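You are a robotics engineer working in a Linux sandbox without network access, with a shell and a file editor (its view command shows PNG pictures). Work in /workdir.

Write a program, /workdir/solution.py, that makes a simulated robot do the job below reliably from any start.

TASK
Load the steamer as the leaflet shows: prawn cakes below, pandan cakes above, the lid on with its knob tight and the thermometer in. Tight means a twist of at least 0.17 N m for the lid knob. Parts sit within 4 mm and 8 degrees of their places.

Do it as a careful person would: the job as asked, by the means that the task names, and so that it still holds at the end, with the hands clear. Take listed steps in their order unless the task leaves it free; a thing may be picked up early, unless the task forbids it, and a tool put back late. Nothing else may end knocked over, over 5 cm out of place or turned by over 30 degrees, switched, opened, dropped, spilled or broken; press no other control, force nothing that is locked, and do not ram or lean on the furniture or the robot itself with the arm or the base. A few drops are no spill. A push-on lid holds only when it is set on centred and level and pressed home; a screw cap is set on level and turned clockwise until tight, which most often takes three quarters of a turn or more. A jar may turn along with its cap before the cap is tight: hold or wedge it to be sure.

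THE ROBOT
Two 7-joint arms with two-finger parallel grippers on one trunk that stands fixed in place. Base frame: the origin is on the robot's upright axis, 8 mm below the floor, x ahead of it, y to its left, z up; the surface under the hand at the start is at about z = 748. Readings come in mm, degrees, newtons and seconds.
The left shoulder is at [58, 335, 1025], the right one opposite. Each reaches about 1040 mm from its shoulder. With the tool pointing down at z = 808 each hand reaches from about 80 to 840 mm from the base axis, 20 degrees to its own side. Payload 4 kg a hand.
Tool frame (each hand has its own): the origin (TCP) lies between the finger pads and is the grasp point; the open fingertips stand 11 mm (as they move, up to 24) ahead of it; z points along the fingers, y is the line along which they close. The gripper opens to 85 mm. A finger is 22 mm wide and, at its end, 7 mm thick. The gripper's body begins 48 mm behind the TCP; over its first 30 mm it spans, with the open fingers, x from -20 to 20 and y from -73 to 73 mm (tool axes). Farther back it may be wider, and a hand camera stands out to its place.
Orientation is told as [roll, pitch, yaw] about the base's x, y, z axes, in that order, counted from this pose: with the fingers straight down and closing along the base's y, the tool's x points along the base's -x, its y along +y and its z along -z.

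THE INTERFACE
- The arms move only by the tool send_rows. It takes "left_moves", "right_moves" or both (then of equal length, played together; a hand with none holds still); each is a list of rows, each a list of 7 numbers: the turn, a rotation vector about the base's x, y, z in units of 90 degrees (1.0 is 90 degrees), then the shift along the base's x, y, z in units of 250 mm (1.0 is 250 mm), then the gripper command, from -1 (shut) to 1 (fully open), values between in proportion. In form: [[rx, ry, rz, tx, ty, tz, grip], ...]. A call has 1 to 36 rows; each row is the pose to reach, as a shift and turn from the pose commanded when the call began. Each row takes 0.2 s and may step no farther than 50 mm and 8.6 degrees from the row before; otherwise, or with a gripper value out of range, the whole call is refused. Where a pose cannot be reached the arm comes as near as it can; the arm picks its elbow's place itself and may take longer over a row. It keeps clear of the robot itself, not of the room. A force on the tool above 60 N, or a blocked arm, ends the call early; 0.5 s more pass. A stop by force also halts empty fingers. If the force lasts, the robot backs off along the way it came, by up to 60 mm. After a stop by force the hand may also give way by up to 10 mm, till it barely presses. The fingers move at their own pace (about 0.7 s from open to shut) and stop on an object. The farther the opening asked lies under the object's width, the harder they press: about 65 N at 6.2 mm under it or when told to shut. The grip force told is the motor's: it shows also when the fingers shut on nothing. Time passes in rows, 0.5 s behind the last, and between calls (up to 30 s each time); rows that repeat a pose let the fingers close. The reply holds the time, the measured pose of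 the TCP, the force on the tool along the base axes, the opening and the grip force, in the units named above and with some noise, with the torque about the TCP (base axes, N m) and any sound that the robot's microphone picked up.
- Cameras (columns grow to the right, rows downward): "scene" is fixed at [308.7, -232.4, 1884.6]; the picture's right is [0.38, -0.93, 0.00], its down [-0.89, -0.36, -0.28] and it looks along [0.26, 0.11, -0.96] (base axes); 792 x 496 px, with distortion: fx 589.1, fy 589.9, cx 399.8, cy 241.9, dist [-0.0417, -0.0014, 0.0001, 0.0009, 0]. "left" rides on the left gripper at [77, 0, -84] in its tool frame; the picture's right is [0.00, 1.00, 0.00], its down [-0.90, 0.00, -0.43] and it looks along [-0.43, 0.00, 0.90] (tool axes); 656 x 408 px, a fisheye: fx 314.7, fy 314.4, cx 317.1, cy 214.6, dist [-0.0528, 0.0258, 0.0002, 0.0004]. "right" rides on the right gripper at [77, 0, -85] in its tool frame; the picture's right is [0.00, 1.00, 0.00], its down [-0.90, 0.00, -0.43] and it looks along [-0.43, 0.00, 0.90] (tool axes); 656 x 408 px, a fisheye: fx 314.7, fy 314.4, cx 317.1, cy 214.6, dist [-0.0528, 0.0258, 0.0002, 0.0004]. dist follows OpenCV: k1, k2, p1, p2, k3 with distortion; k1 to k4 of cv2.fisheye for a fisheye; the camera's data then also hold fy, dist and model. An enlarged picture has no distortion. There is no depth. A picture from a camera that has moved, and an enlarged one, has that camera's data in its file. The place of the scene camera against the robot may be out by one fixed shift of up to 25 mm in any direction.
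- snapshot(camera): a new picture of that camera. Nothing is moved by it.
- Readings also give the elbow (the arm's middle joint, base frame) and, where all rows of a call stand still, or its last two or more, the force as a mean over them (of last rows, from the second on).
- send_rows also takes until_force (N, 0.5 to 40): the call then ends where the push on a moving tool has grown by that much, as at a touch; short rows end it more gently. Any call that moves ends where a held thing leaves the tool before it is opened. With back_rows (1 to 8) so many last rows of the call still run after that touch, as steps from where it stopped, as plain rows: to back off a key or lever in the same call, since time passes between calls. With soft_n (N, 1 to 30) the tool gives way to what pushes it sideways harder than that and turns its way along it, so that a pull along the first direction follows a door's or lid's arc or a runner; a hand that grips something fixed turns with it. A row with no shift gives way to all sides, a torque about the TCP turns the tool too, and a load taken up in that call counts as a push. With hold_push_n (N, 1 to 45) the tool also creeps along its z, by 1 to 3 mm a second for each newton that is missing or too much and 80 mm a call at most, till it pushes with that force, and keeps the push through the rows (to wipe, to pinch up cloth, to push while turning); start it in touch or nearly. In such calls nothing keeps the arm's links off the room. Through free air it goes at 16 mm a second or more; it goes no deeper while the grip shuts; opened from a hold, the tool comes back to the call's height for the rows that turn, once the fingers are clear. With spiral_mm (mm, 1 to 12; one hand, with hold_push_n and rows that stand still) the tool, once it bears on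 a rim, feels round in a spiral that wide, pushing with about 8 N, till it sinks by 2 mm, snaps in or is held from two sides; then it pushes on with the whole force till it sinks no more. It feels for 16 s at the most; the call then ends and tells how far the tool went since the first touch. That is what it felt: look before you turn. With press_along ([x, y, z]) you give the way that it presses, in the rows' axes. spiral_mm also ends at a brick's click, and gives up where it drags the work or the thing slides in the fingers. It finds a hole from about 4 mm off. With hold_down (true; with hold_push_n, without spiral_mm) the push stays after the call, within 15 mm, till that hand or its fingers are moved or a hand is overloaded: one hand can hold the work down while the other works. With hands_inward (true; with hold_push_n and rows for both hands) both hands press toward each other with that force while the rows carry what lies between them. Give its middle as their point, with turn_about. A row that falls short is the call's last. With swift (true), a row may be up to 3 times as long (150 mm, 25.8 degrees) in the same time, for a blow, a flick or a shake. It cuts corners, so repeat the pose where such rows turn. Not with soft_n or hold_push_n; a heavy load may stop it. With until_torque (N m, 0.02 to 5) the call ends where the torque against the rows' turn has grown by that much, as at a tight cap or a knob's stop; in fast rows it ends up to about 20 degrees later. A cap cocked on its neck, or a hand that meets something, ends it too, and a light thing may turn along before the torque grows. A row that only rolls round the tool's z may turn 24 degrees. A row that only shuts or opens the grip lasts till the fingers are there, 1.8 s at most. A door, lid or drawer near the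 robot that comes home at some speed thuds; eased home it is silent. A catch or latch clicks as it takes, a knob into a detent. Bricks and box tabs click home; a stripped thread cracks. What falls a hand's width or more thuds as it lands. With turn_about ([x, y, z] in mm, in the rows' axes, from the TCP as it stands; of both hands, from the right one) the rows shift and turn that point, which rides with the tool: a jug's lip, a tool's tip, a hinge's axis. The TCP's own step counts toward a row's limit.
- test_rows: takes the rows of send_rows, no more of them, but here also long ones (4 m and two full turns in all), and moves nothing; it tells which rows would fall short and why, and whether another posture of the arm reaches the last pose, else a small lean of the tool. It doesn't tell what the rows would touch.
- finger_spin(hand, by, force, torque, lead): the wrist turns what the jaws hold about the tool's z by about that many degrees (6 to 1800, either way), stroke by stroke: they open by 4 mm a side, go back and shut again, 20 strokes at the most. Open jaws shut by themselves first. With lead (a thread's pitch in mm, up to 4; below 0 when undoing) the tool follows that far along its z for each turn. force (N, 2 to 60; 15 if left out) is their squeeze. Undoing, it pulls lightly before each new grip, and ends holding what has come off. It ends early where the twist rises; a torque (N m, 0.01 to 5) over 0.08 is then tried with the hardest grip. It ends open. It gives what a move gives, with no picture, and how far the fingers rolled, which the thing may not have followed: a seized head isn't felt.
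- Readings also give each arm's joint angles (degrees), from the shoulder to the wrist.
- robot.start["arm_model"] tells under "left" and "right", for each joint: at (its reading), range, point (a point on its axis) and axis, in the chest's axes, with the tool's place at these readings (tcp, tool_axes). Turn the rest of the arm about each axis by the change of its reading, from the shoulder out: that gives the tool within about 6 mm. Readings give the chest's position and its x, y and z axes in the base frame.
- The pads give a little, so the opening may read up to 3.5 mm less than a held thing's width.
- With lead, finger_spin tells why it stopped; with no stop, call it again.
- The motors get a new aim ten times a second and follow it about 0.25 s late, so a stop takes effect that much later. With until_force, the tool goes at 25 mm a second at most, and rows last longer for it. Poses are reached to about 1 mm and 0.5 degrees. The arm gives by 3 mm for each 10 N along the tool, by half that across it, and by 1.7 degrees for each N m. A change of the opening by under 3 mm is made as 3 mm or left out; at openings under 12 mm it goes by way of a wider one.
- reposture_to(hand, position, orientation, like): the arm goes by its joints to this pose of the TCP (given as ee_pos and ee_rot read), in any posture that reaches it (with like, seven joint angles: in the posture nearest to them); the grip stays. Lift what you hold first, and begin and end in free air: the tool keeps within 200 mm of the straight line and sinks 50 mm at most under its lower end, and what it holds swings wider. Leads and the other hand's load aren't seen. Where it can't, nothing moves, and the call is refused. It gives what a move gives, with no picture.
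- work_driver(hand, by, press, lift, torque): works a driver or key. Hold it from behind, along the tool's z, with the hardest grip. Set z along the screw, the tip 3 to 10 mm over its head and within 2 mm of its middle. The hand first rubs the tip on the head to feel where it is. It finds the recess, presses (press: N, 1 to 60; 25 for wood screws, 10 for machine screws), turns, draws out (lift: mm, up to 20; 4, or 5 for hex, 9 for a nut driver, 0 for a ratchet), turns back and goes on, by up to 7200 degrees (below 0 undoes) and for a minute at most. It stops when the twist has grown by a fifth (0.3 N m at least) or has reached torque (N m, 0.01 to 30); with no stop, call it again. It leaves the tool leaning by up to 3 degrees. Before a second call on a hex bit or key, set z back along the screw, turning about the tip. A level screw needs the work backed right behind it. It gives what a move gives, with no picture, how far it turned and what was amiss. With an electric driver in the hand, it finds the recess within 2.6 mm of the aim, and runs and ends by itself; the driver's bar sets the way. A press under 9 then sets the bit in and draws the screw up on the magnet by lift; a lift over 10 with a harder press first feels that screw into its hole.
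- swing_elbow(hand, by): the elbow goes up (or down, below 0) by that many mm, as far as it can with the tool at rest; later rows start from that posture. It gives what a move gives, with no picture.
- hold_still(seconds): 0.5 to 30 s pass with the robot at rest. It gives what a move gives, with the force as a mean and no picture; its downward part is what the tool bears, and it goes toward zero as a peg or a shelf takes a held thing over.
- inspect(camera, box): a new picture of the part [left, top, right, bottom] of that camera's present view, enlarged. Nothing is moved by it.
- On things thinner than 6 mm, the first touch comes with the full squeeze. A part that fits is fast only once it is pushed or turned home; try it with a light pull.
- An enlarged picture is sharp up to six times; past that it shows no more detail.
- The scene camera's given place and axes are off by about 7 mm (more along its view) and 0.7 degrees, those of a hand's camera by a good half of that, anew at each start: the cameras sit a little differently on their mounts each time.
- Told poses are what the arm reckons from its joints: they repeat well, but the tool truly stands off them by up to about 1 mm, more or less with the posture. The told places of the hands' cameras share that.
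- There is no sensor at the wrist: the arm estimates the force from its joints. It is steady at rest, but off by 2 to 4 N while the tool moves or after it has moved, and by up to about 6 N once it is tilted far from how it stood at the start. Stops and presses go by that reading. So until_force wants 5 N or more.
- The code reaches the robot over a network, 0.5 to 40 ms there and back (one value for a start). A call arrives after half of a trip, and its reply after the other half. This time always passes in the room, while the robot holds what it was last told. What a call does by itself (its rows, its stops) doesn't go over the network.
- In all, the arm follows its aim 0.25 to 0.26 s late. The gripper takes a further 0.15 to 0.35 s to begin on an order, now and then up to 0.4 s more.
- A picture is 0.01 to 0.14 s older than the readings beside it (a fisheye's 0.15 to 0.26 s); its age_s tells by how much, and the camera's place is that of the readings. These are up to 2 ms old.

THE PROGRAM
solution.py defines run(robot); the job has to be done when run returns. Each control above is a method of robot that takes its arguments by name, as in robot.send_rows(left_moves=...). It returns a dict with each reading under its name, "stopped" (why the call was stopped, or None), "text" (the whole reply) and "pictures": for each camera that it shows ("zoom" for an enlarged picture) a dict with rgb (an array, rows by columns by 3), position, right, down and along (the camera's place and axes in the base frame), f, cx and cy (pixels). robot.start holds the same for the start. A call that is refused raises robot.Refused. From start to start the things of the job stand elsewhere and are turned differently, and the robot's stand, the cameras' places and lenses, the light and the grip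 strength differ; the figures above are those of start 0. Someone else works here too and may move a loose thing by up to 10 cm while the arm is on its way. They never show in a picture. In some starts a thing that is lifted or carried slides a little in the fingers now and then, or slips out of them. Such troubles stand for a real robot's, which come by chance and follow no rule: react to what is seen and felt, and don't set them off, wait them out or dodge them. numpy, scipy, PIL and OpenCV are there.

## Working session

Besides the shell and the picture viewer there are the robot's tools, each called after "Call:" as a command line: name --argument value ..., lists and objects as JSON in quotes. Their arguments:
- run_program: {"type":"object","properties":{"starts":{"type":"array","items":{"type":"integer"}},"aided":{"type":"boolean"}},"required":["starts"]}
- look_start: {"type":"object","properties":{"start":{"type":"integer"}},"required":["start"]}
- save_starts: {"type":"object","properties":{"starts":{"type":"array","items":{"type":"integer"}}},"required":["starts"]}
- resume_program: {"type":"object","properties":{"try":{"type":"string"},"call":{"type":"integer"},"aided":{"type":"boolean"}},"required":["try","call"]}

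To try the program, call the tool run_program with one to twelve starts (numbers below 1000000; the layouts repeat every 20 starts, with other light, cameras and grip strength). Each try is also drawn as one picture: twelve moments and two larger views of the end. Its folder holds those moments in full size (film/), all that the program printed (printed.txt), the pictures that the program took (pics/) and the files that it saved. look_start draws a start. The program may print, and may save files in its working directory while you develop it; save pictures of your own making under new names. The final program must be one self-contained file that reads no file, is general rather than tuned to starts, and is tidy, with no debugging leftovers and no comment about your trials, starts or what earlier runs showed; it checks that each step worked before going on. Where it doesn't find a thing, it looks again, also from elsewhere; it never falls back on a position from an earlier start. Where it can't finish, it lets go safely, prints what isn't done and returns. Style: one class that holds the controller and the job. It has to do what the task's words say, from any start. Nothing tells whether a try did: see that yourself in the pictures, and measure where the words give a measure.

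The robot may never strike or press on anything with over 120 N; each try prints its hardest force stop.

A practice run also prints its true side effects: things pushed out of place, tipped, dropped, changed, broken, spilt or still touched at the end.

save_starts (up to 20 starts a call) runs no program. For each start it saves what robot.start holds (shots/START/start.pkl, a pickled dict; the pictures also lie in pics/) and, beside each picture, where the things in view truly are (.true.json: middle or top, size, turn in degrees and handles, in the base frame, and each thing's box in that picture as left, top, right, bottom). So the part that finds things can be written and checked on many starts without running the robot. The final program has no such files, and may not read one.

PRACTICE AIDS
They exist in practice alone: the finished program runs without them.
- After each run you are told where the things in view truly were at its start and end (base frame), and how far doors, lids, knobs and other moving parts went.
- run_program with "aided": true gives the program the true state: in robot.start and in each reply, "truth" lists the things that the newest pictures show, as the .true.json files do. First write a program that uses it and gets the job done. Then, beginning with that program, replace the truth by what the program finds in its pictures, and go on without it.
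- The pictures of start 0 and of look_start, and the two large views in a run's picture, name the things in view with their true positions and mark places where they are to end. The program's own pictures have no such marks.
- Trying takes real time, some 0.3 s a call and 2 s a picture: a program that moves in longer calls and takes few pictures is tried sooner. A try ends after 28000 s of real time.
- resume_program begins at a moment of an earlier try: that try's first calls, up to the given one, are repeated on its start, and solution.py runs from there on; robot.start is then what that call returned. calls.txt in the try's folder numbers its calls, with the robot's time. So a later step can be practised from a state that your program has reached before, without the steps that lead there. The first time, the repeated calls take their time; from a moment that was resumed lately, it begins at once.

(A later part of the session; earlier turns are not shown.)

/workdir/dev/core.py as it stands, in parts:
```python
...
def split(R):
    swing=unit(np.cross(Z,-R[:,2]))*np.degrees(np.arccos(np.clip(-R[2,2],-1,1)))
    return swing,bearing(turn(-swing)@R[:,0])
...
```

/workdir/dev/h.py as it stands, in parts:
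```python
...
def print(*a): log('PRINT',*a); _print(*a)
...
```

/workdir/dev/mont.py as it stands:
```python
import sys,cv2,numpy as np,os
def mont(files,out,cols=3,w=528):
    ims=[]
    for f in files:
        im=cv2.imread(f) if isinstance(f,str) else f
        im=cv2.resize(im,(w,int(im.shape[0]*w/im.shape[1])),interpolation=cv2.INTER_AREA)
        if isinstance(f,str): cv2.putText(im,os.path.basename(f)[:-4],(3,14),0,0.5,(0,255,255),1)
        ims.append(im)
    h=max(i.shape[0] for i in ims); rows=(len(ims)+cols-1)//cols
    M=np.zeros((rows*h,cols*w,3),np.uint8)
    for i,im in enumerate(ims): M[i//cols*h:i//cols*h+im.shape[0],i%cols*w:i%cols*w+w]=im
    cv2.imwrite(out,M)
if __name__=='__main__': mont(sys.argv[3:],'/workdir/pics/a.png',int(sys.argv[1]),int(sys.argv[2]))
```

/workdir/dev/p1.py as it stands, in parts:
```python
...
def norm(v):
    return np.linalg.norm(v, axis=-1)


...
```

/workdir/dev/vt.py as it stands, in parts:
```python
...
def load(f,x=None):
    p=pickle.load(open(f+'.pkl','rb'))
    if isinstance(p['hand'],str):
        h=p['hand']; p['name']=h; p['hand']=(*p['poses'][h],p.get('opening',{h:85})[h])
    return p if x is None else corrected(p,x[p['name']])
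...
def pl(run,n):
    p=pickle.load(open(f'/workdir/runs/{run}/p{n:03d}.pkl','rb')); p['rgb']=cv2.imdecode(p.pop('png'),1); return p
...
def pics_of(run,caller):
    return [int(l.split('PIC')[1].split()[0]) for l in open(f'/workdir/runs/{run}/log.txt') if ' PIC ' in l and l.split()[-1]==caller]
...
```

```bash
cd /workdir/dev && cat vt.py | head -50; cat ts.py; cat > tz.py <<'EOF'
import sys,glob,pickle,numpy as np
# truth of things on the steamer through a run
d='/workdir/runs/'+sys.argv[1]; last=None
for f in sorted(glob.glob(d+'/p[0-9]*.pkl')):
    T=pickle.load(open(f,'rb'))['truth'] or []
    T={(t['name'],tuple(t['centre'])):t for t in T}.values()
    s=' | '.join('%s %d %d %d t%d'%(t['name'].split()[-1 if 'steamer' in t['name'] else 0][:3],*t['centre'],t['tilt']) for t in sorted(T,key=lambda t:(t['name'],t['centre'][0])) if (t['centre'][2]>800 or 'pot' in t['name']) and any(k in t['name'] for k in sys.argv[2].split(',')))
    if s!=last and s: print(f[-7:-4],s)
    last=s
EOF
python3 tz.py 026_start18 prawn,pot
```

```text
import sys,pickle,glob,time,os
sys.path.insert(0,'/workdir/dev')
from sol import *
from mont import mont
np.set_printoptions(precision=2,suppress=True,linewidth=220)
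def load(f,x=None):
    p=pickle.load(open(f+'.pkl','rb'))
    if isinstance(p['hand'],str):
        h=p['hand']; p['name']=h; p['hand']=(*p['poses'][h],p.get('opening',{h:85})[h])
    return p if x is None else corrected(p,x[p['name']])
def corrected(pic,x):
    A=np.stack([pic['right'],pic['down'],pic['along']],1); B=A@turn(x[3:6])
    return {**pic,'position':pic['position']+A@x[:3],'right':B[:,0],'down':B[:,1],'along':B[:,2]}
def draw(pic,items,k=1):
    im=cv2.resize(pic['rgb'][...,::-1],None,fx=k,fy=k,interpolation=cv2.INTER_CUBIC)
    for shape,f in items:
        for u in outline(pic,shape,f[0],f[1])[1]:
            u=(u+.5+.5j)*k-.5-.5j; cv2.circle(im,(int(u.real*16),int(u.imag*16)),20,(255,0,255),-1,cv2.LINE_AA,4)
    return im
def truth(run): return pickle.load(open(run+'/truth.pkl','rb'))
def get(T,n,p): return sorted([t for t in T if t['name']==n],key=lambda t:norm(np.array(t['centre'][:2])-p[:2]))[0]
def foot(t): return np.array([*t['centre'][:2],t['foot_top_z'][0]])
import json
def shot(s,h):
    st=pickle.load(open(f'/workdir/shots/{s}/start.pkl','rb')); p=dict(st['pictures'][h])
    p['hand']=(np.array(st[h+'_ee_pos']),Rotation.from_euler('xyz',st[h+'_ee_rot'],degrees=True).as_matrix()@np.diag([-1.,1,-1]),85)
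    T={}
    for c in('scene','left','right'):
        for t in json.load(open(f'/workdir/shots/{s}/pics/000_{c}.true.json'))['things']: T[(t['name'],tuple(t['centre']))]=t
    return p,list(T.values())
SHOTS=list(range(20))+list(range(200,260))
def pl(run,n):
    p=pickle.load(open(f'/workdir/runs/{run}/p{n:03d}.pkl','rb')); p['rgb']=cv2.imdecode(p.pop('png'),1); return p
def drawf(pic,fs,k=1): return draw(pic,[(f.shape,(f.at,f.axes)) for f in fs],k)
def pics_of(run,caller):
    return [int(l.split('PIC')[1].split()[0]) for l in open(f'/workdir/runs/{run}/log.txt') if ' PIC ' in l and l.split()[-1]==caller]
def sheet(ims,cols,w,out='/workdir/pics/a.png'):
    h=int(max(i.shape[0]*w/i.shape[1] for i in ims)); S=np.zeros((-(-len(ims)//cols)*h,cols*w,3),np.uint8)
    for k,i in enumerate(ims):
        j=cv2.resize(i,(w,int(i.shape[0]*w/i.shape[1])),interpolation=cv2.INTER_AREA); S[k//cols*h:k//cols*h+len(j),k%cols*w:k%cols*w+w]=j
    cv2.imwrite(out,S)
import sys,pickle,re
for run in sys.argv[1:]:
    print('==',run); last=None; step=0; known={}
    for l in open(f'/workdir/runs/{run}/log.txt'):
        if ' STEP ' in l: step=int(l.split('STEP')[1].split()[0])
        if ' PIC ' in l and step>=3:
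            n=int(l.split('PIC')[1].split()[0]); T=pickle.load(open(f'/workdir/runs/{run}/p{n:03d}.pkl','rb'))['truth'] or []
            for t in T:
                if t['name']=='steamer pot': known[0]=t
            if 0 not in known: continue
            p=known[0]['centre']
            for t in T:
                if t['name'] in('steamer tier','steamer lid') and abs(t['centre'][0]-p[0])+abs(t['centre'][1]-p[1])<25:
                    for k,z in((1,53),(2,91),(3,132)):
                        if abs(t['centre'][2]-p[2]-z)<4: known[k]=t
            y=known[0]['yaw']
            s='%d %d %d'%(p[0],p[1],y)+''.join(' | %d %d %d°'%(t['centre'][0]-p[0],t['centre'][1]-p[1],(t['yaw']-y+18)%36-18) for k,t in sorted(known.items()) if k)
            if s!=last: print(step,n,l.split()[2],l.split()[-1][:12],s)
            last=s
001 pot 456 -116 783 t0
032 pra 496 -151 888 t0 | pot 456 -116 783 t0
034 pra 497 -152 833 t0 | pot 456 -116 783 t0
036 pra 445 -64 887 t0 | pra 497 -152 833 t0 | pot 456 -116 783 t0
037 pra 445 -64 888 t0 | pra 497 -152 833 t0 | pot 456 -116 783 t0
038 pra 446 -66 833 t0 | pra 497 -152 833 t0 | pot 456 -116 783 t0
040 pra 436 -165 887 t0 | pra 446 -66 833 t0 | pra 497 -152 833 t0 | pot 456 -116 783 t0
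042 pra 436 -165 833 t0 | pra 446 -66 833 t0 | pra 497 -152 833 t0 | pot 456 -116 783 t0
044 pra 403 -111 888 t0 | pra 436 -165 833 t0 | pra 446 -66 833 t0 | pra 497 -152 833 t0 | pot 456 -116 783 t0
046 pra 404 -112 833 t0 | pra 436 -165 833 t0 | pra 446 -66 833 t0 | pra 497 -152 833 t0 | pot 456 -116 783 t0
048 pra 404 -112 833 t0 | pra 436 -165 833 t0 | pra 446 -66 833 t0 | pra 497 -152 833 t0 | pra 503 -89 888 t0 | pot 456 -116 783 t0
050 pra 404 -112 833 t0 | pra 436 -165 833 t0 | pra 446 -66 833 t0 | pra 497 -152 833 t0 | pra 503 -89 833 t0 | pot 456 -116 783 t0
094 pra 404 -112 833 t0 | pra 436 -165 833 t0 | pra 446 -65 833 t0 | pra 497 -152 833 t0 | pra 503 -89 833 t0 | pot 456 -116 783 t0
099 pra 405 -108 836 t20 | pra 436 -163 833 t0 | pra 446 -62 836 t17 | pra 497 -149 833 t0 | pra 504 -88 833 t0 | pot 457 -114 783 t0
121 pra 405 -108 836 t20 | pra 436 -163 833 t0 | pra 446 -62 836 t17 | pra 497 -149 833 t0 | pra 504 -87 833 t0 | pot 457 -114 783 t0
```

```bash
cd /workdir/dev && for s in 2 6 8 10 15 16 19; do echo $s; python3 tz.py 026_start$s prawn,pot | tail -2;  python3 tz.py 026_start$s pandan | tail -1; done; python3 tz.py 026_start18 pandan | tail -1; cd ..; for s in 0 1 3 4 7 9 11 14; do echo $s; grep TRUTH runs/025_start$s/log.txt | head -4 | cut -c17-170; done
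```

```text
2
044 pra 461 -75 820 t0 | pra 495 -22 820 t0 | pra 501 -122 820 t0 | pra 554 -38 875 t0 | pra 559 -99 820 t0 | pot 514 -71 770 t0
046 pra 461 -75 820 t0 | pra 495 -22 820 t0 | pra 501 -122 820 t0 | pra 555 -37 820 t0 | pra 559 -99 820 t0 | pot 514 -71 770 t0
099 pan 461 -76 858 t0 | pan 495 -22 858 t0 | pan 501 -123 858 t0 | pan 556 -38 858 t0 | pan 559 -100 858 t0
6
119 pra 464 11 833 t0 | pra 500 -39 833 t0 | pra 501 61 833 t0 | pra 559 42 833 t0 | pra 560 -21 833 t0 | pot 515 9 783 t0
120 pra 464 11 833 t0 | pra 500 -39 833 t0 | pra 501 60 833 t0 | pra 559 42 833 t0 | pra 560 -21 833 t0 | pot 515 9 783 t0
119 pan 465 12 871 t0 | pan 501 -39 871 t0 | pan 502 61 871 t0 | pan 560 43 871 t0 | pan 561 -21 871 t0
8
051 pra 474 -104 828 t0 | pra 509 -157 828 t0 | pra 513 -56 828 t0 | pra 570 -139 828 t0 | pra 571 -77 828 t0 | pot 526 -107 778 t0
146 pra 474 -103 828 t0 | pra 509 -157 828 t0 | pra 513 -55 828 t0 | pra 570 -139 828 t0 | pra 571 -77 828 t0 | pot 526 -107 778 t0
146 pan 472 -102 866 t0 | pan 506 -155 866 t0 | pan 512 -54 866 t0 | pan 567 -137 866 t0 | pan 569 -76 866 t0
10
128 pra 380 -4 818 t0 | pra 411 51 818 t0 | pra 422 -49 818 t0 | pra 477 -25 872 t0 | pot 433 2 768 t0
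130 pra 380 -4 818 t0 | pra 411 51 818 t0 | pra 422 -49 818 t0 | pra 478 -24 818 t0 | pot 433 2 768 t0
15
046 pra 521 -47 822 t0 | pra 551 7 822 t0 | pra 563 -94 822 t0 | pra 612 -5 822 t0 | pra 620 -68 822 t0 | pot 573 -40 772 t0
094 pra 521 -47 822 t0 | pra 551 7 822 t0 | pra 563 -93 822 t0 | pra 613 -5 822 t0 | pra 620 -68 822 t0 | pot 573 -40 772 t0
095 pan 521 -45 860 t0 | pan 551 8 860 t0 | pan 562 -91 860 t0 | pan 613 -3 860 t0 | pan 619 -65 860 t0
16
050 pra 544 38 820 t0 | pra 572 94 820 t0 | pra 589 -5 874 t0 | pra 633 85 820 t0 | pra 644 24 820 t0 | pot 596 47 770 t0
051 pra 544 38 820 t0 | pra 572 94 820 t0 | pra 589 -6 820 t0 | pra 633 85 820 t0 | pra 644 24 820 t0 | pot 596 47 770 t0
099 pan 546 37 858 t0 | pan 570 91 858 t0 | pan 589 -6 858 t0 | pan 632 85 858 t0 | pan 644 24 858 t0
19
121 pra 474 -110 825 t0 | pra 509 -59 825 t0 | pra 511 -160 825 t0 | pra 570 -140 825 t0 | pra 570 -78 825 t0 | pot 528 -110 775 t0
127 pra 474 -109 825 t0 | pra 509 -58 825 t0 | pra 511 -160 825 t0 | pra 570 -140 825 t0 | pra 570 -77 825 t0 | pot 528 -109 775 t0
127 pan 476 -109 863 t0 | pan 511 -59 863 t0 | pan 513 -158 863 t0 | pan 570 -77 863 t0 | pan 572 -139 863 t0
100 pan 406 -110 871 t0 | pan 437 -162 871 t0 | pan 447 -65 871 t0 | pan 498 -150 871 t0 | pan 503 -91 871 t0
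0
TRUTH 640 -21 786 -94 | 640 -20 839 -94 | 640 -22 877 -93 | 639 -21 918 -93 | 639 -21 948 99 S0 l 30 set_opening
TRUTH 640 -21 786 -94 | 640 -20 839 -94 | 640 -22 877 -93 | 639 -21 918 -93 | 639 -21 948 99 S0 l 30 stroke
TRUTH 640 -21 786 -94 | 640 -20 839 -94 | 640 -22 877 -93 | 639 -21 918 -93 | 639 -21 947 -101 S0 l 30 stroke
TRUTH 640 -21 786 -94 | 640 -20 839 -94 | 640 -22 877 -93 | 639 -21 918 -93 | 639 -21 947 -101 S200 l 30 tighten
1
TRUTH 549 -92 773 -89 | 549 -92 826 -18 | 548 -92 864 -90 | 546 -91 905 -90 | 546 -91 935 -16 S0 l 30 set_opening
TRUTH 549 -92 773 -89 | 549 -92 826 -18 | 548 -92 864 -90 | 546 -91 905 -90 | 546 -91 935 -16 S0 l 30 stroke
TRUTH 549 -92 773 -89 | 549 -92 826 -18 | 547 -92 864 -90 | 546 -91 905 -91 | 546 -91 934 144 S0 l 30 stroke
TRUTH 549 -92 773 -89 | 549 -92 826 -18 | 547 -92 864 -90 | 546 -91 905 -91 | 546 -91 934 144 S200 l 30 tighten
3
TRUTH 469 -3 775 -87 | 469 -3 828 -87 | 470 -3 866 -87 | 470 -3 907 -88 | 470 -3 937 21 S0 l 30 set_opening
TRUTH 469 -3 775 -87 | 469 -3 828 -87 | 470 -3 866 -87 | 470 -3 907 -88 | 470 -3 937 21 S0 l 30 stroke
TRUTH 469 -3 775 -87 | 469 -3 828 -88 | 470 -3 866 -88 | 470 -3 907 -89 | 470 -3 936 -179 S0 l 30 stroke
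TRUTH 469 -3 775 -87 | 469 -3 828 -88 | 470 -3 866 -88 | 470 -3 907 -89 | 470 -3 936 -179 S200 l 30 tighten
4
TRUTH 565 -29 774 -85 | 567 -29 827 -84 | 567 -29 865 -84 | 566 -30 906 -84 | 566 -30 936 40 S0 l 30 set_opening
TRUTH 565 -29 774 -85 | 567 -29 827 -84 | 567 -29 865 -84 | 566 -30 906 -84 | 566 -30 936 40 S0 l 30 stroke
TRUTH 565 -29 774 -85 | 567 -29 827 -84 | 566 -30 865 -84 | 565 -30 906 -86 | 565 -30 936 -160 S0 l 30 stroke
TRUTH 565 -29 774 -85 | 567 -29 827 -84 | 566 -30 865 -84 | 565 -30 906 -86 | 565 -30 936 -160 S200 l 30 tighten
7
TRUTH 551 -3 782 -94 | 550 -2 835 -164 | 551 -3 873 -92 | 551 -2 914 -95 | 551 -2 944 100 S0 l 30 set_opening
TRUTH 551 -3 782 -94 | 550 -2 835 -164 | 551 -3 873 -92 | 551 -2 914 -95 | 551 -2 944 100 S0 l 30 stroke
TRUTH 551 -3 782 -94 | 550 -2 835 -164 | 550 -3 873 -92 | 551 -1 914 -94 | 551 -1 944 -99 S0 l 30 stroke
TRUTH 551 -3 782 -94 | 550 -2 835 -164 | 550 -3 873 -92 | 551 -1 914 -94 | 551 -1 944 -99 S200 l 30 tighten
9
TRUTH 606 -67 777 -85 | 606 -66 830 -84 | 605 -65 868 -84 | 605 -66 909 -84 | 605 -66 939 53 S0 l 30 set_opening
TRUTH 606 -67 777 -85 | 606 -66 830 -84 | 605 -65 868 -84 | 605 -66 909 -84 | 605 -66 939 53 S0 l 30 stroke
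TRUTH 606 -67 777 -85 | 606 -66 830 -84 | 605 -64 868 -85 | 605 -65 909 -85 | 605 -65 938 -147 S0 l 30 stroke
TRUTH 606 -67 777 -85 | 606 -66 830 -84 | 605 -65 868 -85 | 605 -66 909 -85 | 605 -66 938 -147 S200 l 30 tighten
11
TRUTH 498 5 780 -92 | 497 6 833 -90 | 496 8 871 -90 | 494 8 912 -90 | 494 8 941 -67 S0 l 30 set_opening
TRUTH 498 5 780 -92 | 497 6 833 -90 | 496 8 871 -90 | 494 8 912 -90 | 494 8 941 -67 S0 l 30 stroke
TRUTH 498 5 780 -92 | 497 6 833 -90 | 496 7 871 -91 | 494 7 912 -92 | 494 7 941 94 S0 l 30 stroke
TRUTH 498 5 780 -92 | 497 6 833 -90 | 496 6 871 -92 | 494 7 912 -90 | 494 7 941 94 S200 l 30 tighten
14
TRUTH 575 102 769 -84 | 575 103 822 60 | 573 103 860 -84 | 572 102 901 -84 | 572 102 931 147 S0 l 30 set_opening
TRUTH 575 102 769 -84 | 575 103 822 60 | 573 103 860 -84 | 572 102 901 -84 | 572 102 931 147 S0 l 30 stroke
TRUTH 575 102 769 -84 | 575 103 822 60 | 574 103 860 -85 | 573 102 901 -86 | 573 102 930 -53 S0 l 30 stroke
TRUTH 575 102 769 -84 | 575 103 822 60 | 574 103 860 -85 | 572 102 901 -85 | 572 102 930 -53 S200 l 30 tighten
```

```bash
cd /workdir && ls runs/027_start18/* ; cat runs/027_start18/calls.txt | tail -4
```

```text
runs/027_start18/calls.txt
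runs/027_start18/film.png
runs/027_start18/printed.txt
runs/027_start18/solution.py

runs/027_start18/film:
00_0s.png
01_30s.png
02_58s.png
03_84s.png
04_114s.png
05_148s.png
06_175s.png
07_220s.png
08_283s.png
09_355s.png
10_442s.png
11_523s.png

runs/027_start18/pics:
349_right.json
349_right.png
350_zoom.json
350_zoom.png
304 519.9 s send_rows
305 523.1 s send_rows
306 523.1 s snapshot
307 523.2 s inspect
```

```bash
cd /workdir && cat > solution.py <<'EOF'
import numpy as np
def run(robot):
    g=30/42.5-1
    def show(r):
        p=robot.snapshot(camera='right'); T={(t['name'],tuple(t['centre'])):t for t in p['truth']}.values()
        print(r['left_ee_pos'],r['left_ee_rot'],r['left_contact_force'],r['left_moment'][2],r['left_opening'],(r['stopped'] or '')[:70],'|',' | '.join('%s %s %d t%d'%(t['name'][-4:],[int(c) for c in t['centre']],t['yaw'],t['tilt']) for t in T if t['name'] in('lid knob','steamer lid','steamer pot')),[t['tilt'] for t in T if 'prawn' in t['name']])
    robot.inspect(camera='left',box=[230,130,410,400])
    show(robot.start)
    for k in range(12):
        show(robot.send_rows(left_moves=[[0,0,-8/90,0,0,0,g]],until_torque=0.7))
EOF
```

```text
(no output)
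```

Call:
resume_program --try "026_start18" --call 304 --aided true

```text
start 18: the program ran to its end; ended at 530 s after 26 calls; force stops 1, the hardest at 60 N; side effects: steam lid is still touched; steam knob is still touched; picture: runs/028_start18/film.png
truly, at the start (base frame, mm): steamer pot middle [456.0, -116.0, 783.0], turned -96.0 degrees; steamer tier middle [541.0, 96.0, 768.0], turned -94.0 degrees; prawn rice cake middle [351.0, 253.0, 758.0], turned 25.0 degrees; prawn rice cake middle [366.0, 79.0, 758.0], turned 178.0 degrees; prawn rice cake middle [460.0, 279.0, 758.0], turned -149.0 degrees; prawn rice cake middle [281.0, -94.0, 758.0], turned -83.0 degrees; prawn rice cake middle [362.0, 339.0, 758.0], turned 115.0 degrees; steamer tier middle [532.0, -363.0, 768.0], turned -91.0 degrees; pandan rice cake middle [698.0, 199.0, 758.0], turned -100.0 degrees; pandan rice cake middle [384.0, 164.0, 758.0], turned -35.0 degrees; pandan rice cake middle [288.0, 143.0, 758.0], turned 34.0 degrees; pandan rice cake middle [275.0, -174.0, 758.0], turned 77.0 degrees; pandan rice cake middle [294.0, -271.0, 758.0], turned -59.0 degrees; steamer lid middle [354.0, -462.0, 771.0], turned -91.0 degrees; thermometer middle [486.0, -644.0, 756.0], turned -61.0 degrees; lid knob middle [647.0, -515.0, 757.0], turned -149.0 degrees
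truly, at the end (base frame, mm): steamer pot middle [458.0, -113.0, 783.0], turned -95.0 degrees; steamer tier middle [458.0, -115.0, 836.0], turned -95.0 degrees; steamer tier middle [457.0, -116.0, 874.0], turned -23.0 degrees; steamer lid middle [461.0, -113.0, 919.0], turned -103.0 degrees; lid knob middle [459.0, -115.0, 948.0], turned 158.0 degrees; steamer leaflet middle [811.0, -104.0, 878.0], turned -92.0 degrees; thermometer rest middle [520.0, -553.0, 762.0], turned -93.0 degrees
[457.0, -115.3, 965.1] [0.4, -0.2, -128.9] [0.5, 2.2, 4.0] 0.15 33.9  |  pot [456, -116, 783] -96 t0 |  lid [456, -115, 915] -98 t0 | knob [456, -115, 945] -112 t0 []
[456.9, -115.2, 965.1] [0.5, -0.2, -136.5] [-0.5, 2.1, 4.7] 0.25 33.9  |  pot [456, -116, 783] -96 t0 |  lid [456, -115, 915] -98 t0 | knob [456, -115, 945] -120 t0 []
[456.9, -115.2, 965.0] [0.4, -0.1, -144.5] [-0.9, 2.2, 4.5] 0.27 33.9  |  pot [456, -116, 783] -96 t0 |  lid [456, -115, 915] -98 t0 | knob [456, -115, 945] -128 t0 []
[456.9, -115.1, 965.0] [0.5, -0.1, -152.6] [-2.2, 2.1, 6.2] 0.21 33.9  |  pot [456, -116, 783] -96 t0 |  lid [456, -115, 915] -98 t0 | knob [456, -115, 945] -136 t0 []
[458.4, -114.5, 965.8] [0.4, -0.1, -153.4] [2.5, 1.9, -0.1] 0.13 33.9 stopped in row 1 (left hand): the force on the tool passed its limit a |  pot [458, -113, 783] -95 t0 |  lid [461, -111, 919] -102 t7 | knob [459, -114, 949] -137 t7 []
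[458.4, -114.2, 966.0] [-0.1, -0.5, -161.6] [1.8, 0.2, 1.8] 0.14 33.9  |  pot [458, -113, 783] -95 t0 |  lid [461, -111, 919] -102 t7 | knob [459, -114, 949] -145 t7 []
[458.4, -114.2, 966.0] [0.0, -0.3, -169.5] [3.9, 0.5, 3.5] 0.04 33.9  |  pot [458, -113, 783] -95 t0 |  lid [461, -112, 919] -103 t6 | knob [459, -114, 949] -153 t6 []
[458.4, -114.2, 966.0] [-0.2, -0.2, -177.3] [4.2, 3.4, 3.3] 0.18 33.9  |  pot [458, -113, 783] -95 t0 |  lid [461, -112, 919] -103 t6 | knob [459, -114, 949] -161 t6 []
[458.2, -114.5, 965.8] [-0.5, -0.1, 174.4] [4.1, 1.0, 1.2] 0.12 33.9  |  pot [458, -113, 783] -95 t0 |  lid [461, -113, 919] -103 t6 | knob [459, -115, 948] -169 t6 []
[458.3, -114.4, 965.8] [-0.8, -0.4, 166.5] [4.3, 1.2, 2.7] 0.16 33.9  |  pot [458, -113, 783] -95 t0 |  lid [461, -113, 919] -103 t6 | knob [459, -115, 948] -177 t6 []
[458.5, -114.0, 966.0] [-0.7, -0.2, 158.5] [1.6, 1.3, 2.0] 0.24 33.9  |  pot [458, -113, 783] -95 t0 |  lid [461, -113, 919] -103 t6 | knob [459, -114, 949] 175 t5 []
[458.6, -113.8, 965.9] [-0.7, 0.0, 150.5] [3.7, 1.3, 2.3] 0.1 33.9  |  pot [458, -113, 783] -95 t0 |  lid [461, -113, 919] -103 t5 | knob [459, -114, 949] 166 t5 []
[458.7, -113.8, 965.8] [-0.9, -0.3, 142.5] [2.5, 0.6, 1.3] 0.14 33.9  |  pot [458, -113, 783] -95 t0 |  lid [461, -113, 919] -103 t5 | knob [459, -115, 948] 158 t5 []
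```

```bash
cd /workdir && cat > solution.py <<'EOF'
import numpy as np
def run(robot):
    g=30/42.5-1
    def show(r):
        p=robot.snapshot(camera='right'); T={(t['name'],tuple(t['centre'])):t for t in p['truth']}.values()
        print(r['left_ee_pos'],r['left_ee_rot'][2],r['left_contact_force'][2],r['left_moment'][2],(r['stopped'] or '')[30:70],'|',' | '.join('%s %d t%d'%([int(c) for c in t['centre']],t['yaw'],t['tilt']) for t in T if t['name'] in('lid knob','steamer lid','steamer pot')))
        return r['stopped']
    show(robot.send_rows(left_moves=[[0,0,8*k/90,0,0,0,g] for k in range(1,7)]))
    for k in range(7):
        if show(robot.send_rows(left_moves=[[0,0,-8/90,0,0,0,g],[0,0,-16/90,0,0,0,g]],until_torque=0.7)): break
EOF
```

```text
(no output)
```

Call:
resume_program --try "026_start18" --call 304 --aided true

```text
start 18: the program ran to its end; ended at 528 s after 16 calls; force stops 0; side effects: steam lid is still touched; steam knob is still touched; picture: runs/029_start18/film.png
truly, at the start (base frame, mm): steamer pot middle [456.0, -116.0, 783.0], turned -96.0 degrees; steamer tier middle [541.0, 96.0, 768.0], turned -94.0 degrees; prawn rice cake middle [351.0, 253.0, 758.0], turned 25.0 degrees; prawn rice cake middle [366.0, 79.0, 758.0], turned 178.0 degrees; prawn rice cake middle [460.0, 279.0, 758.0], turned -149.0 degrees; prawn rice cake middle [281.0, -94.0, 758.0], turned -83.0 degrees; prawn rice cake middle [362.0, 339.0, 758.0], turned 115.0 degrees; steamer tier middle [532.0, -363.0, 768.0], turned -91.0 degrees; pandan rice cake middle [698.0, 199.0, 758.0], turned -100.0 degrees; pandan rice cake middle [384.0, 164.0, 758.0], turned -35.0 degrees; pandan rice cake middle [288.0, 143.0, 758.0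], turned 34.0 degrees; pandan rice cake middle [275.0, -174.0, 758.0], turned 77.0 degrees; pandan rice cake middle [294.0, -271.0, 758.0], turned -59.0 degrees; steamer lid middle [354.0, -462.0, 771.0], turned -91.0 degrees; thermometer middle [486.0, -644.0, 756.0], turned -61.0 degrees; lid knob middle [647.0, -515.0, 757.0], turned -149.0 degrees
truly, at the end (base frame, mm): steamer pot middle [452.0, -118.0, 783.0], turned -92.0 degrees; steamer tier middle [452.0, -118.0, 836.0], turned -93.0 degrees; steamer tier middle [451.0, -119.0, 874.0], turned -20.0 degrees; steamer lid middle [450.0, -117.0, 916.0], turned -89.0 degrees; lid knob middle [450.0, -117.0, 946.0], turned 163.0 degrees; steamer leaflet middle [811.0, -104.0, 878.0], turned -92.0 degrees; thermometer rest middle [520.0, -553.0, 762.0], turned -93.0 degrees
[447.1, -117.5, 964.1] -82.9 5.1 -0.79  | [450, -120, 783] -89 t0 | [446, -123, 915] -75 t0 | [446, -123, 945] -86 t0
[453.7, -114.2, 964.2] -96.8 5.8 0.03  | [452, -119, 783] -92 t0 | [452, -119, 915] -87 t0 | [452, -119, 945] -101 t0
[454.7, -114.6, 963.8] -112.8 5.3 0.13  | [452, -119, 783] -92 t0 | [452, -119, 915] -88 t0 | [452, -119, 945] -117 t0
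[455.4, -115.3, 964.1] -128.8 6.6 -0.02  | [452, -119, 783] -92 t0 | [451, -119, 915] -88 t0 | [451, -119, 945] -133 t0
[455.6, -115.3, 964.0] -144.8 6.1 0.07  | [452, -119, 783] -92 t0 | [451, -118, 915] -89 t0 | [451, -118, 945] -149 t0
[455.5, -116.2, 964.0] -160.6 3.0 0.2  | [452, -119, 783] -92 t0 | [450, -118, 915] -89 t0 | [450, -118, 945] -164 t0
[455.8, -117.2, 964.3] -176.6 4.9 0.05  | [452, -119, 783] -92 t0 | [450, -118, 916] -89 t0 | [450, -118, 945] 180 t0
[455.9, -117.5, 964.4] 167.2 4.4 0.08  | [452, -118, 783] -92 t0 | [450, -117, 916] -89 t0 | [450, -117, 946] 163 t0
```

View /workdir/runs/027_start18/pics/350_zoom.png

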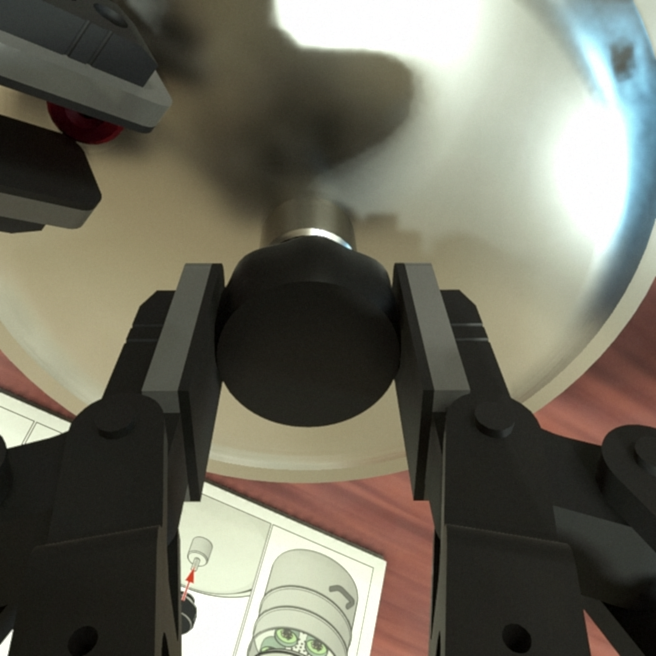

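```bash
cd /workdir && cat > dev/e0.py <<'EOF'
import numpy as np
def run(robot):
    g=30/42.5-1; o=44/42.5-1
    def show(r):
        p=robot.snapshot(camera='right'); T={(t['name'],tuple(t['centre'])):t for t in p['truth']}.values()
        print(r['left_ee_pos'],r['left_ee_rot'][2],r['left_contact_force'][2],r['left_moment'][2],r['left_opening'],(r['stopped'] or '')[30:70],'|',' | '.join('%s %d t%d'%([int(c) for c in t['centre']],t['yaw'],t['tilt']) for t in T if t['name'] in('lid knob','steamer lid','steamer pot')))
        return r['stopped']
    def go(a,z=0,g=g,n=1): return robot.send_rows(left_moves=[[0,0,a*k/n/90,0,0,z/250,g] for k in range(1,n+1)])
EOF
cat dev/e0.py - > solution.py <<'EOF'
    show(go(0,5))
    for k in range(5):
        if show(go(-16,n=2)): break
EOF
cd dev; python3 - <<'EOF'
from vt import *
for run in ('026_start18',):
    for n in pics_of(run,'regard'):
        p=pl(run,n); at,ax=p['held']; t=min(p['truth'],key=lambda t:norm(at+ax[:,2]*13-t['centre']))
        print(n,t['name'],np.array(t['centre'])-at,t['tilt'])
EOF
```

```text
29 steamer tier [-2.4   0.29 22.86] 0
32 prawn rice cake [-1.61 -0.04 13.5 ] 0
36 prawn rice cake [-0.96 -0.   12.6 ] 0
40 prawn rice cake [-0.33 -0.23 12.4 ] 0
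44 prawn rice cake [-0.71 -0.06 12.97] 0
48 prawn rice cake [-0.86  1.15 12.99] 0
54 steamer tier [-3.57 -3.26 22.5 ] 0
57 pandan rice cake [-1.08 -1.53 13.  ] 0
61 pandan rice cake [-1.33 -0.09 13.3 ] 0
65 pandan rice cake [-0.03  0.72 12.3 ] 0
69 pandan rice cake [-0.97 -0.22 13.  ] 0
73 pandan rice cake [-0.09 -0.39 12.4 ] 0
82 steamer lid [-0.59 -0.17 25.49] 0
92 lid knob [-1.59  0.97 11.7 ] 0
120 thermometer [ -1.26  -0.23 -15.64] 1
```

Call:
resume_program --try "026_start18" --call 304 --aided true

```text
start 18: the program ran to its end; ended at 525 s after 12 calls; force stops 0; side effects: steam knob is still touched; picture: runs/030_start18/film.png
truly, at the start (base frame, mm): steamer pot middle [456.0, -116.0, 783.0], turned -96.0 degrees; steamer tier middle [541.0, 96.0, 768.0], turned -94.0 degrees; prawn rice cake middle [351.0, 253.0, 758.0], turned 25.0 degrees; prawn rice cake middle [366.0, 79.0, 758.0], turned 178.0 degrees; prawn rice cake middle [460.0, 279.0, 758.0], turned -149.0 degrees; prawn rice cake middle [281.0, -94.0, 758.0], turned -83.0 degrees; prawn rice cake middle [362.0, 339.0, 758.0], turned 115.0 degrees; steamer tier middle [532.0, -363.0, 768.0], turned -91.0 degrees; pandan rice cake middle [698.0, 199.0, 758.0], turned -100.0 degrees; pandan rice cake middle [384.0, 164.0, 758.0], turned -35.0 degrees; pandan rice cake middle [288.0, 143.0, 758.0], turned 34.0 degrees; pandan rice cake middle [275.0, -174.0, 758.0], turned 77.0 degrees; pandan rice cake middle [294.0, -271.0, 758.0], turned -59.0 degrees; steamer lid middle [354.0, -462.0, 771.0], turned -91.0 degrees; thermometer middle [486.0, -644.0, 756.0], turned -61.0 degrees; lid knob middle [647.0, -515.0, 757.0], turned -149.0 degrees
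truly, at the end (base frame, mm): steamer pot middle [456.0, -116.0, 783.0], turned -95.0 degrees; steamer tier middle [457.0, -117.0, 836.0], turned -96.0 degrees; steamer tier middle [456.0, -117.0, 874.0], turned -24.0 degrees; steamer lid middle [457.0, -116.0, 915.0], turned -97.0 degrees; lid knob middle [456.0, -116.0, 947.0], turned 168.0 degrees; steamer leaflet middle [811.0, -104.0, 878.0], turned -92.0 degrees; thermometer rest middle [520.0, -553.0, 762.0], turned -93.0 degrees
[456.9, -115.2, 965.1] -128.9 -4.1 0.16 33.9  | [456, -116, 783] -96 t0 | [456, -115, 915] -97 t0 | [456, -115, 945] -112 t0
[457.1, -115.1, 966.9] -144.6 -0.4 0.06 33.9  | [456, -116, 783] -95 t0 | [456, -115, 915] -97 t0 | [457, -115, 947] -128 t0
[456.8, -115.0, 966.7] -160.7 0.7 0.03 33.9  | [456, -116, 783] -95 t0 | [456, -115, 915] -97 t0 | [457, -115, 947] -144 t0
[457.1, -115.3, 967.6] -176.7 -0.4 0.1 33.9  | [456, -116, 783] -95 t0 | [456, -115, 915] -97 t0 | [457, -116, 948] -160 t0
[457.1, -114.7, 966.8] 167.1 1.9 -0.01 33.9  | [456, -116, 783] -95 t0 | [456, -115, 915] -97 t0 | [457, -115, 947] -176 t0
[456.8, -114.8, 966.9] 151.2 0.4 0.12 33.9  | [456, -116, 783] -95 t0 | [457, -116, 915] -97 t0 | [456, -116, 947] 168 t0
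```

```bash
cd /workdir && cat dev/e0.py - > solution.py <<'EOF'
    for k in range(4):
        if show(go(-16,n=2)): break
    show(go(-16,4,n=2))
    show(go(-16,n=2))
EOF
```

```text
(no output)
```

Call:
resume_program --try "026_start18" --call 303 --aided true

```text
start 18: the program ran to its end; ended at 525 s after 12 calls; force stops 0; side effects: steam knob is still touched; picture: runs/031_start18/film.png
truly, at the start (base frame, mm): steamer pot middle [456.0, -116.0, 783.0], turned -96.0 degrees; steamer tier middle [541.0, 96.0, 768.0], turned -94.0 degrees; prawn rice cake middle [351.0, 253.0, 758.0], turned 25.0 degrees; prawn rice cake middle [366.0, 79.0, 758.0], turned 178.0 degrees; prawn rice cake middle [460.0, 279.0, 758.0], turned -149.0 degrees; prawn rice cake middle [281.0, -94.0, 758.0], turned -83.0 degrees; prawn rice cake middle [362.0, 339.0, 758.0], turned 115.0 degrees; steamer tier middle [532.0, -363.0, 768.0], turned -91.0 degrees; pandan rice cake middle [698.0, 199.0, 758.0], turned -100.0 degrees; pandan rice cake middle [384.0, 164.0, 758.0], turned -35.0 degrees; pandan rice cake middle [288.0, 143.0, 758.0], turned 34.0 degrees; pandan rice cake middle [275.0, -174.0, 758.0], turned 77.0 degrees; pandan rice cake middle [294.0, -271.0, 758.0], turned -59.0 degrees; steamer lid middle [354.0, -462.0, 771.0], turned -91.0 degrees; thermometer middle [486.0, -644.0, 756.0], turned -61.0 degrees; lid knob middle [647.0, -515.0, 757.0], turned -149.0 degrees
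truly, at the end (base frame, mm): steamer pot middle [456.0, -116.0, 783.0], turned -96.0 degrees; steamer tier middle [457.0, -117.0, 836.0], turned -96.0 degrees; prawn rice cake middle [436.0, -165.0, 833.0], turned -65.0 degrees; prawn rice cake middle [497.0, -152.0, 833.0], turned 172.0 degrees; prawn rice cake middle [446.0, -65.0, 833.0], turned 145.0 degrees; prawn rice cake middle [503.0, -89.0, 833.0], turned 163.0 degrees; prawn rice cake middle [404.0, -112.0, 833.0], turned 169.0 degrees; steamer tier middle [456.0, -117.0, 874.0], turned -24.0 degrees; pandan rice cake middle [403.0, -111.0, 871.0], turned -93.0 degrees; pandan rice cake middle [435.0, -166.0, 871.0], turned -124.0 degrees; pandan rice cake middle [445.0, -66.0, 871.0], turned -6.0 degrees; pandan rice cake middle [496.0, -152.0, 871.0], turned 108.0 degrees; pandan rice cake middle [501.0, -90.0, 871.0], turned -17.0 degrees; steamer lid middle [457.0, -116.0, 918.0], turned -98.0 degrees; lid knob middle [457.0, -116.0, 948.0], turned 152.0 degrees; steamer leaflet middle [811.0, -104.0, 878.0], turned -92.0 degrees
[456.9, -115.2, 965.0] -144.6 -1.1 0.14 33.9  | [456, -116, 783] -96 t0 | [456, -115, 915] -98 t0 | [456, -115, 945] -128 t0
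[456.9, -115.1, 965.0] -160.9 -0.4 0.06 33.9  | [456, -116, 783] -96 t0 | [456, -115, 915] -98 t0 | [456, -115, 945] -144 t0
[456.9, -115.0, 965.0] -176.6 -0.2 0.25 33.9  | [456, -116, 783] -96 t0 | [456, -115, 915] -98 t0 | [456, -115, 945] -160 t0
[456.9, -114.9, 964.9] 167.0 0.3 0.25 33.9  | [456, -116, 783] -96 t0 | [456, -115, 915] -98 t0 | [456, -115, 945] -176 t0
[457.2, -115.2, 968.3] 151.3 -4.0 0.06 33.9  | [456, -116, 783] -96 t0 | [457, -116, 919] -98 t0 | [457, -116, 949] 168 t0
[457.1, -115.4, 967.6] 135.4 -3.1 -0.02 33.9  | [456, -116, 783] -96 t0 | [457, -116, 918] -98 t0 | [457, -116, 948] 152 t0
```

```bash
cd /workdir && cat dev/e0.py - > solution.py <<'EOF'
    go(0,-1.5)
    for k in range(4):
        if show(go(-16,n=2)): return
    show(go(-16,5,n=2))
EOF
```

```text
(no output)
```

Call:
resume_program --try "026_start18" --call 303 --aided true

```text
start 18: the program ran to its end; ended at 525 s after 11 calls; force stops 0; side effects: steam lid is still touched; steam knob is still touched; picture: runs/032_start18/film.png
truly, at the start (base frame, mm): steamer pot middle [456.0, -116.0, 783.0], turned -96.0 degrees; steamer tier middle [541.0, 96.0, 768.0], turned -94.0 degrees; prawn rice cake middle [351.0, 253.0, 758.0], turned 25.0 degrees; prawn rice cake middle [366.0, 79.0, 758.0], turned 178.0 degrees; prawn rice cake middle [460.0, 279.0, 758.0], turned -149.0 degrees; prawn rice cake middle [281.0, -94.0, 758.0], turned -83.0 degrees; prawn rice cake middle [362.0, 339.0, 758.0], turned 115.0 degrees; steamer tier middle [532.0, -363.0, 768.0], turned -91.0 degrees; pandan rice cake middle [698.0, 199.0, 758.0], turned -100.0 degrees; pandan rice cake middle [384.0, 164.0, 758.0], turned -35.0 degrees; pandan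 rice cake middle [288.0, 143.0, 758.0], turned 34.0 degrees; pandan rice cake middle [275.0, -174.0, 758.0], turned 77.0 degrees; pandan rice cake middle [294.0, -271.0, 758.0], turned -59.0 degrees; steamer lid middle [354.0, -462.0, 771.0], turned -91.0 degrees; thermometer middle [486.0, -644.0, 756.0], turned -61.0 degrees; lid knob middle [647.0, -515.0, 757.0], turned -149.0 degrees
truly, at the end (base frame, mm): steamer pot middle [459.0, -112.0, 783.0], turned -95.0 degrees; steamer tier middle [460.0, -113.0, 836.0], turned -95.0 degrees; steamer tier middle [458.0, -114.0, 874.0], turned -23.0 degrees; steamer lid middle [457.0, -115.0, 919.0], turned -98.0 degrees; lid knob middle [456.0, -115.0, 949.0], turned 169.0 degrees; steamer leaflet middle [811.0, -104.0, 878.0], turned -92.0 degrees; thermometer rest middle [520.0, -553.0, 762.0], turned -93.0 degrees
[456.9, -115.2, 965.0] -144.7 3.8 0.27 33.9  | [456, -116, 783] -96 t0 | [456, -115, 915] -98 t0 | [456, -115, 945] -128 t0
[457.6, -114.7, 963.2] -160.7 0.4 0.13 33.9  | [459, -112, 783] -95 t0 | [457, -115, 915] -98 t0 | [457, -115, 945] -143 t0
[457.6, -114.7, 963.1] -176.9 1.1 0.04 33.9  | [459, -112, 783] -95 t0 | [457, -115, 915] -98 t0 | [457, -115, 945] -160 t0
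[457.6, -114.8, 963.1] 167.2 0.2 0.21 33.9  | [459, -112, 783] -95 t0 | [457, -115, 915] -98 t0 | [457, -115, 945] -175 t0
[456.9, -115.0, 966.8] 151.4 -3.4 0.02 33.9  | [459, -112, 783] -95 t0 | [457, -115, 919] -98 t0 | [456, -115, 949] 169 t0
```

```bash
cd /workdir && cat dev/e0.py - > solution.py <<'EOF'
    rng=np.random.default_rng(1); cur=np.zeros(4)
    def to(a,x,y,z,g=g):
        nonlocal cur
        d=np.array([a,x,y,z],float)-cur; n=int(abs(d[0])/22)+1; cur=cur+d
        return robot.send_rows(left_moves=[[0,0,d[0]*k/n/90,*(d[1:]*k/n/250),g] for k in range(1,n+1)])
    a=0
    for a,push in ((40,-3),(-50,-3),(10,-3),(-80,-3),(-20,-3),(-110,-3),(0,-3)):
        to(cur[0]-2,0,0,4); to(a,0,0,4); to(a,0,0,0); to(a,0,0,0,o); to(a,0,0,0); print('seated',a,push); show(to(a,0,0,push))
        show(to(a-40,0,0,push)); show(to(a-100,0,0,push))
        to(a-40,0,0,2); show(to(a+6,0,0,2.5))
EOF
```

```text
(no output)
```

Call:
resume_program --try "026_start18" --call 303 --aided true

```text
start 18: the program ran to its end; ended at 599 s after 98 calls; force stops 0; side effects: steam lid is still touched; steam knob is still touched; picture: runs/033_start18/film.png
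truly, at the start (base frame, mm): steamer pot middle [456.0, -116.0, 783.0], turned -96.0 degrees; steamer tier middle [541.0, 96.0, 768.0], turned -94.0 degrees; prawn rice cake middle [351.0, 253.0, 758.0], turned 25.0 degrees; prawn rice cake middle [366.0, 79.0, 758.0], turned 178.0 degrees; prawn rice cake middle [460.0, 279.0, 758.0], turned -149.0 degrees; prawn rice cake middle [281.0, -94.0, 758.0], turned -83.0 degrees; prawn rice cake middle [362.0, 339.0, 758.0], turned 115.0 degrees; steamer tier middle [532.0, -363.0, 768.0], turned -91.0 degrees; pandan rice cake middle [698.0, 199.0, 758.0], turned -100.0 degrees; pandan rice cake middle [384.0, 164.0, 758.0], turned -35.0 degrees; pandan rice cake middle [288.0, 143.0, 758.0], turned 34.0 degrees; pandan rice cake middle [275.0, -174.0, 758.0], turned 77.0 degrees; pandan rice cake middle [294.0, -271.0, 758.0], turned -59.0 degrees; steamer lid middle [354.0, -462.0, 771.0], turned -91.0 degrees; thermometer middle [486.0, -644.0, 756.0], turned -61.0 degrees; lid knob middle [647.0, -515.0, 757.0], turned -149.0 degrees
truly, at the end (base frame, mm): steamer pot middle [447.0, -121.0, 783.0], turned -119.0 degrees; steamer tier middle [446.0, -122.0, 836.0], turned -114.0 degrees; steamer tier middle [448.0, -123.0, 874.0], turned -39.0 degrees; steamer lid middle [451.0, -119.0, 922.0], turned -88.0 degrees; lid knob middle [450.0, -122.0, 951.0], turned -140.0 degrees; steamer leaflet middle [811.0, -104.0, 878.0], turned -92.0 degrees; thermometer rest middle [520.0, -553.0, 762.0], turned -93.0 degrees
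9.0 0.11 34.8  | [454, -117, 783] -101 t0 | [453, -119, 915] -92 t0 | [453, -119, 945] -125 t0
[458.5, -116.4, 968.5] -158.6 5.8 0.12 34.8  | [454, -117, 783] -102 t0 | [452, -119, 915] -92 t0 | [452, -119, 945] -164 t0
[456.9, -119.3, 968.5] 141.2 7.0 0.15 34.8  | [454, -116, 783] -102 t0 | [452, -116, 915] -92 t0 | [452, -116, 945] 135 t0
[456.6, -113.4, 968.7] -112.8 3.3 0.05 34.8  | [454, -117, 783] -102 t0 | [453, -119, 915] -92 t0 | [453, -119, 945] -119 t0
seated -80 -3
[456.6, -115.8, 968.9] 151.1 7.9 0.09 34.8  | [452, -116, 783] -102 t0 | [451, -114, 915] -91 t0 | [451, -114, 945] 146 t0
[454.1, -118.3, 969.0] 111.3 9.2 0.03 34.8  | [452, -116, 783] -102 t0 | [452, -113, 915] -91 t0 | [452, -113, 945] 106 t0
[451.9, -117.2, 968.7] 51.2 10.9 0.12 34.8  | [454, -115, 783] -102 t0 | [455, -113, 915] -92 t0 | [455, -113, 945] 46 t0
[458.3, -114.7, 968.9] 157.0 1.3 -0.06 34.8  | [454, -115, 783] -102 t0 | [453, -113, 915] -93 t0 | [453, -113, 945] 152 t0
seated -20 -3
[457.8, -113.4, 969.0] -148.6 9.6 0.05 34.8  | [454, -115, 783] -102 t0 | [453, -117, 915] -93 t0 | [453, -117, 945] -154 t0
[458.7, -117.0, 969.0] 171.3 8.3 0.12 34.8  | [454, -115, 783] -102 t0 | [453, -117, 915] -93 t0 | [453, -117, 945] 166 t0
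[454.7, -119.2, 969.0] 111.2 8.1 0.31 34.8  | [454, -115, 783] -102 t0 | [452, -115, 915] -93 t0 | [452, -115, 945] 106 t0
[457.3, -113.0, 969.0] -142.7 1.9 0.12 34.8  | [454, -115, 783] -102 t0 | [452, -117, 915] -92 t0 | [452, -117, 945] -148 t0
seated -110 -3
[455.3, -117.9, 969.2] 121.0 8.1 0.08 34.8  | [454, -115, 783] -102 t0 | [452, -114, 915] -90 t0 | [452, -114, 945] 115 t0
[453.1, -116.6, 968.0] 81.2 9.7 0.17 34.8  | [455, -109, 783] -105 t0 | [453, -112, 915] -90 t0 | [453, -112, 945] 74 t0
[455.0, -114.7, 968.2] 21.3 7.3 0.24 34.8  | [461, -111, 783] -109 t0 | [459, -113, 915] -95 t0 | [459, -113, 945] 14 t0
[459.5, -114.2, 967.8] 127.6 0.6 0.17 34.8  | [461, -110, 783] -109 t0 | [456, -111, 915] -97 t0 | [456, -111, 945] 121 t0
seated 0 -3
[455.8, -115.3, 973.8] -128.9 17.0 0.19 33.9  | [444, -126, 783] -118 t0 | [451, -120, 920] -90 t6 | [449, -123, 950] -146 t6
[456.8, -117.6, 972.4] -168.7 14.2 0.19 34.5  | [442, -122, 783] -119 t0 | [449, -117, 920] -92 t6 | [447, -119, 950] 174 t6
[455.6, -119.4, 972.1] 131.4 11.2 0.12 34.5  | [443, -116, 783] -119 t0 | [451, -111, 920] -91 t5 | [449, -112, 950] 114 t5
[455.8, -113.2, 973.4] -123.1 6.7 -0.13 33.9  | [447, -121, 783] -119 t0 | [451, -119, 922] -88 t5 | [450, -121, 951] -140 t5
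```

```bash
cd /workdir && head -13 runs/033_start18/printed.txt
```

```text
seated 40 -3
[452.9, -115.0, 968.7] -89.3 10.2 -0.09 35.1  | [454, -121, 783] -97 t0 | [450, -121, 918] -83 t4 | [452, -121, 948] -94 t4
[455.9, -116.0, 968.6] -128.5 8.7 0.03 35.1  | [454, -121, 783] -97 t0 | [449, -121, 918] -83 t4 | [451, -121, 948] -134 t4
[456.3, -117.8, 968.0] 171.7 4.2 0.18 34.8  | [452, -118, 783] -99 t0 | [448, -118, 919] -86 t4 | [450, -118, 948] 166 t4
[454.8, -114.1, 968.8] -82.6 -0.2 0.07 34.8  | [455, -120, 783] -100 t0 | [453, -120, 919] -89 t3 | [454, -120, 949] -89 t2
seated -50 -3
[457.5, -116.8, 968.0] -178.8 7.2 0.07 34.8  | [453, -119, 783] -101 t0 | [451, -117, 915] -92 t0 | [451, -117, 945] 175 t0
[456.0, -119.1, 968.2] 141.1 6.1 0.14 34.8  | [453, -118, 783] -101 t0 | [451, -116, 915] -92 t0 | [451, -116, 945] 135 t0
[452.7, -118.3, 968.2] 81.2 7.6 0.21 34.8  | [454, -115, 783] -102 t0 | [453, -113, 915] -92 t0 | [453, -113, 945] 75 t0
[458.2, -113.7, 968.1] -172.8 2.5 0.02 34.8  | [454, -115, 783] -102 t0 | [452, -115, 915] -91 t0 | [452, -115, 945] -179 t0
seated 10 -3
[456.3, -113.6, 968.6] -118.9 9.0 0.11 34.8  | [454, -117, 783] -101 t0 | [453, -119, 915] -92 t0 | [453, -119, 945] -125 t0
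[458.5, -116.4, 968.5] -158.6 5.8 0.12 34.8  | [454, -117, 783] -102 t0 | [452, -119, 915] -92 t0 | [452, -119, 945] -164 t0
```

```bash
cd /workdir && for s in 2 6 8 15 16 18 19; do grep GIVE runs/026_start$s/log.txt | tail -1 | sed 's/.*GIVE//'; done; cat dev/e0.py - > solution.py <<'EOF'
    robot.snapshot(camera='right')
    for k in range(14):
        r=go(-3); print(k,*[r[h+'_'+n] for h in('left','right') for n in('ee_pos','contact_force','moment')],r['left_ee_rot'],r['left_gripper_force'],[l for l in r['text'].split('\n') if 'sound' in l or 'heard' in l])
        if r['stopped']: print(r['text'][:400]); break
    show(r)
EOF
```

```text
 [-1.7  1.1] -3.7 S1442
 [-0.6  0.2] -4.4 S1443
 [-1.1  0.1] -4.6 S1445
 [-1.2  1. ] -5.5 S1442
 [-0.9  0.1] -3.5 S1444
 [-1.5  1.2] -5.5 S1442
 [-1.6  0.5] -2.4 S1445
```

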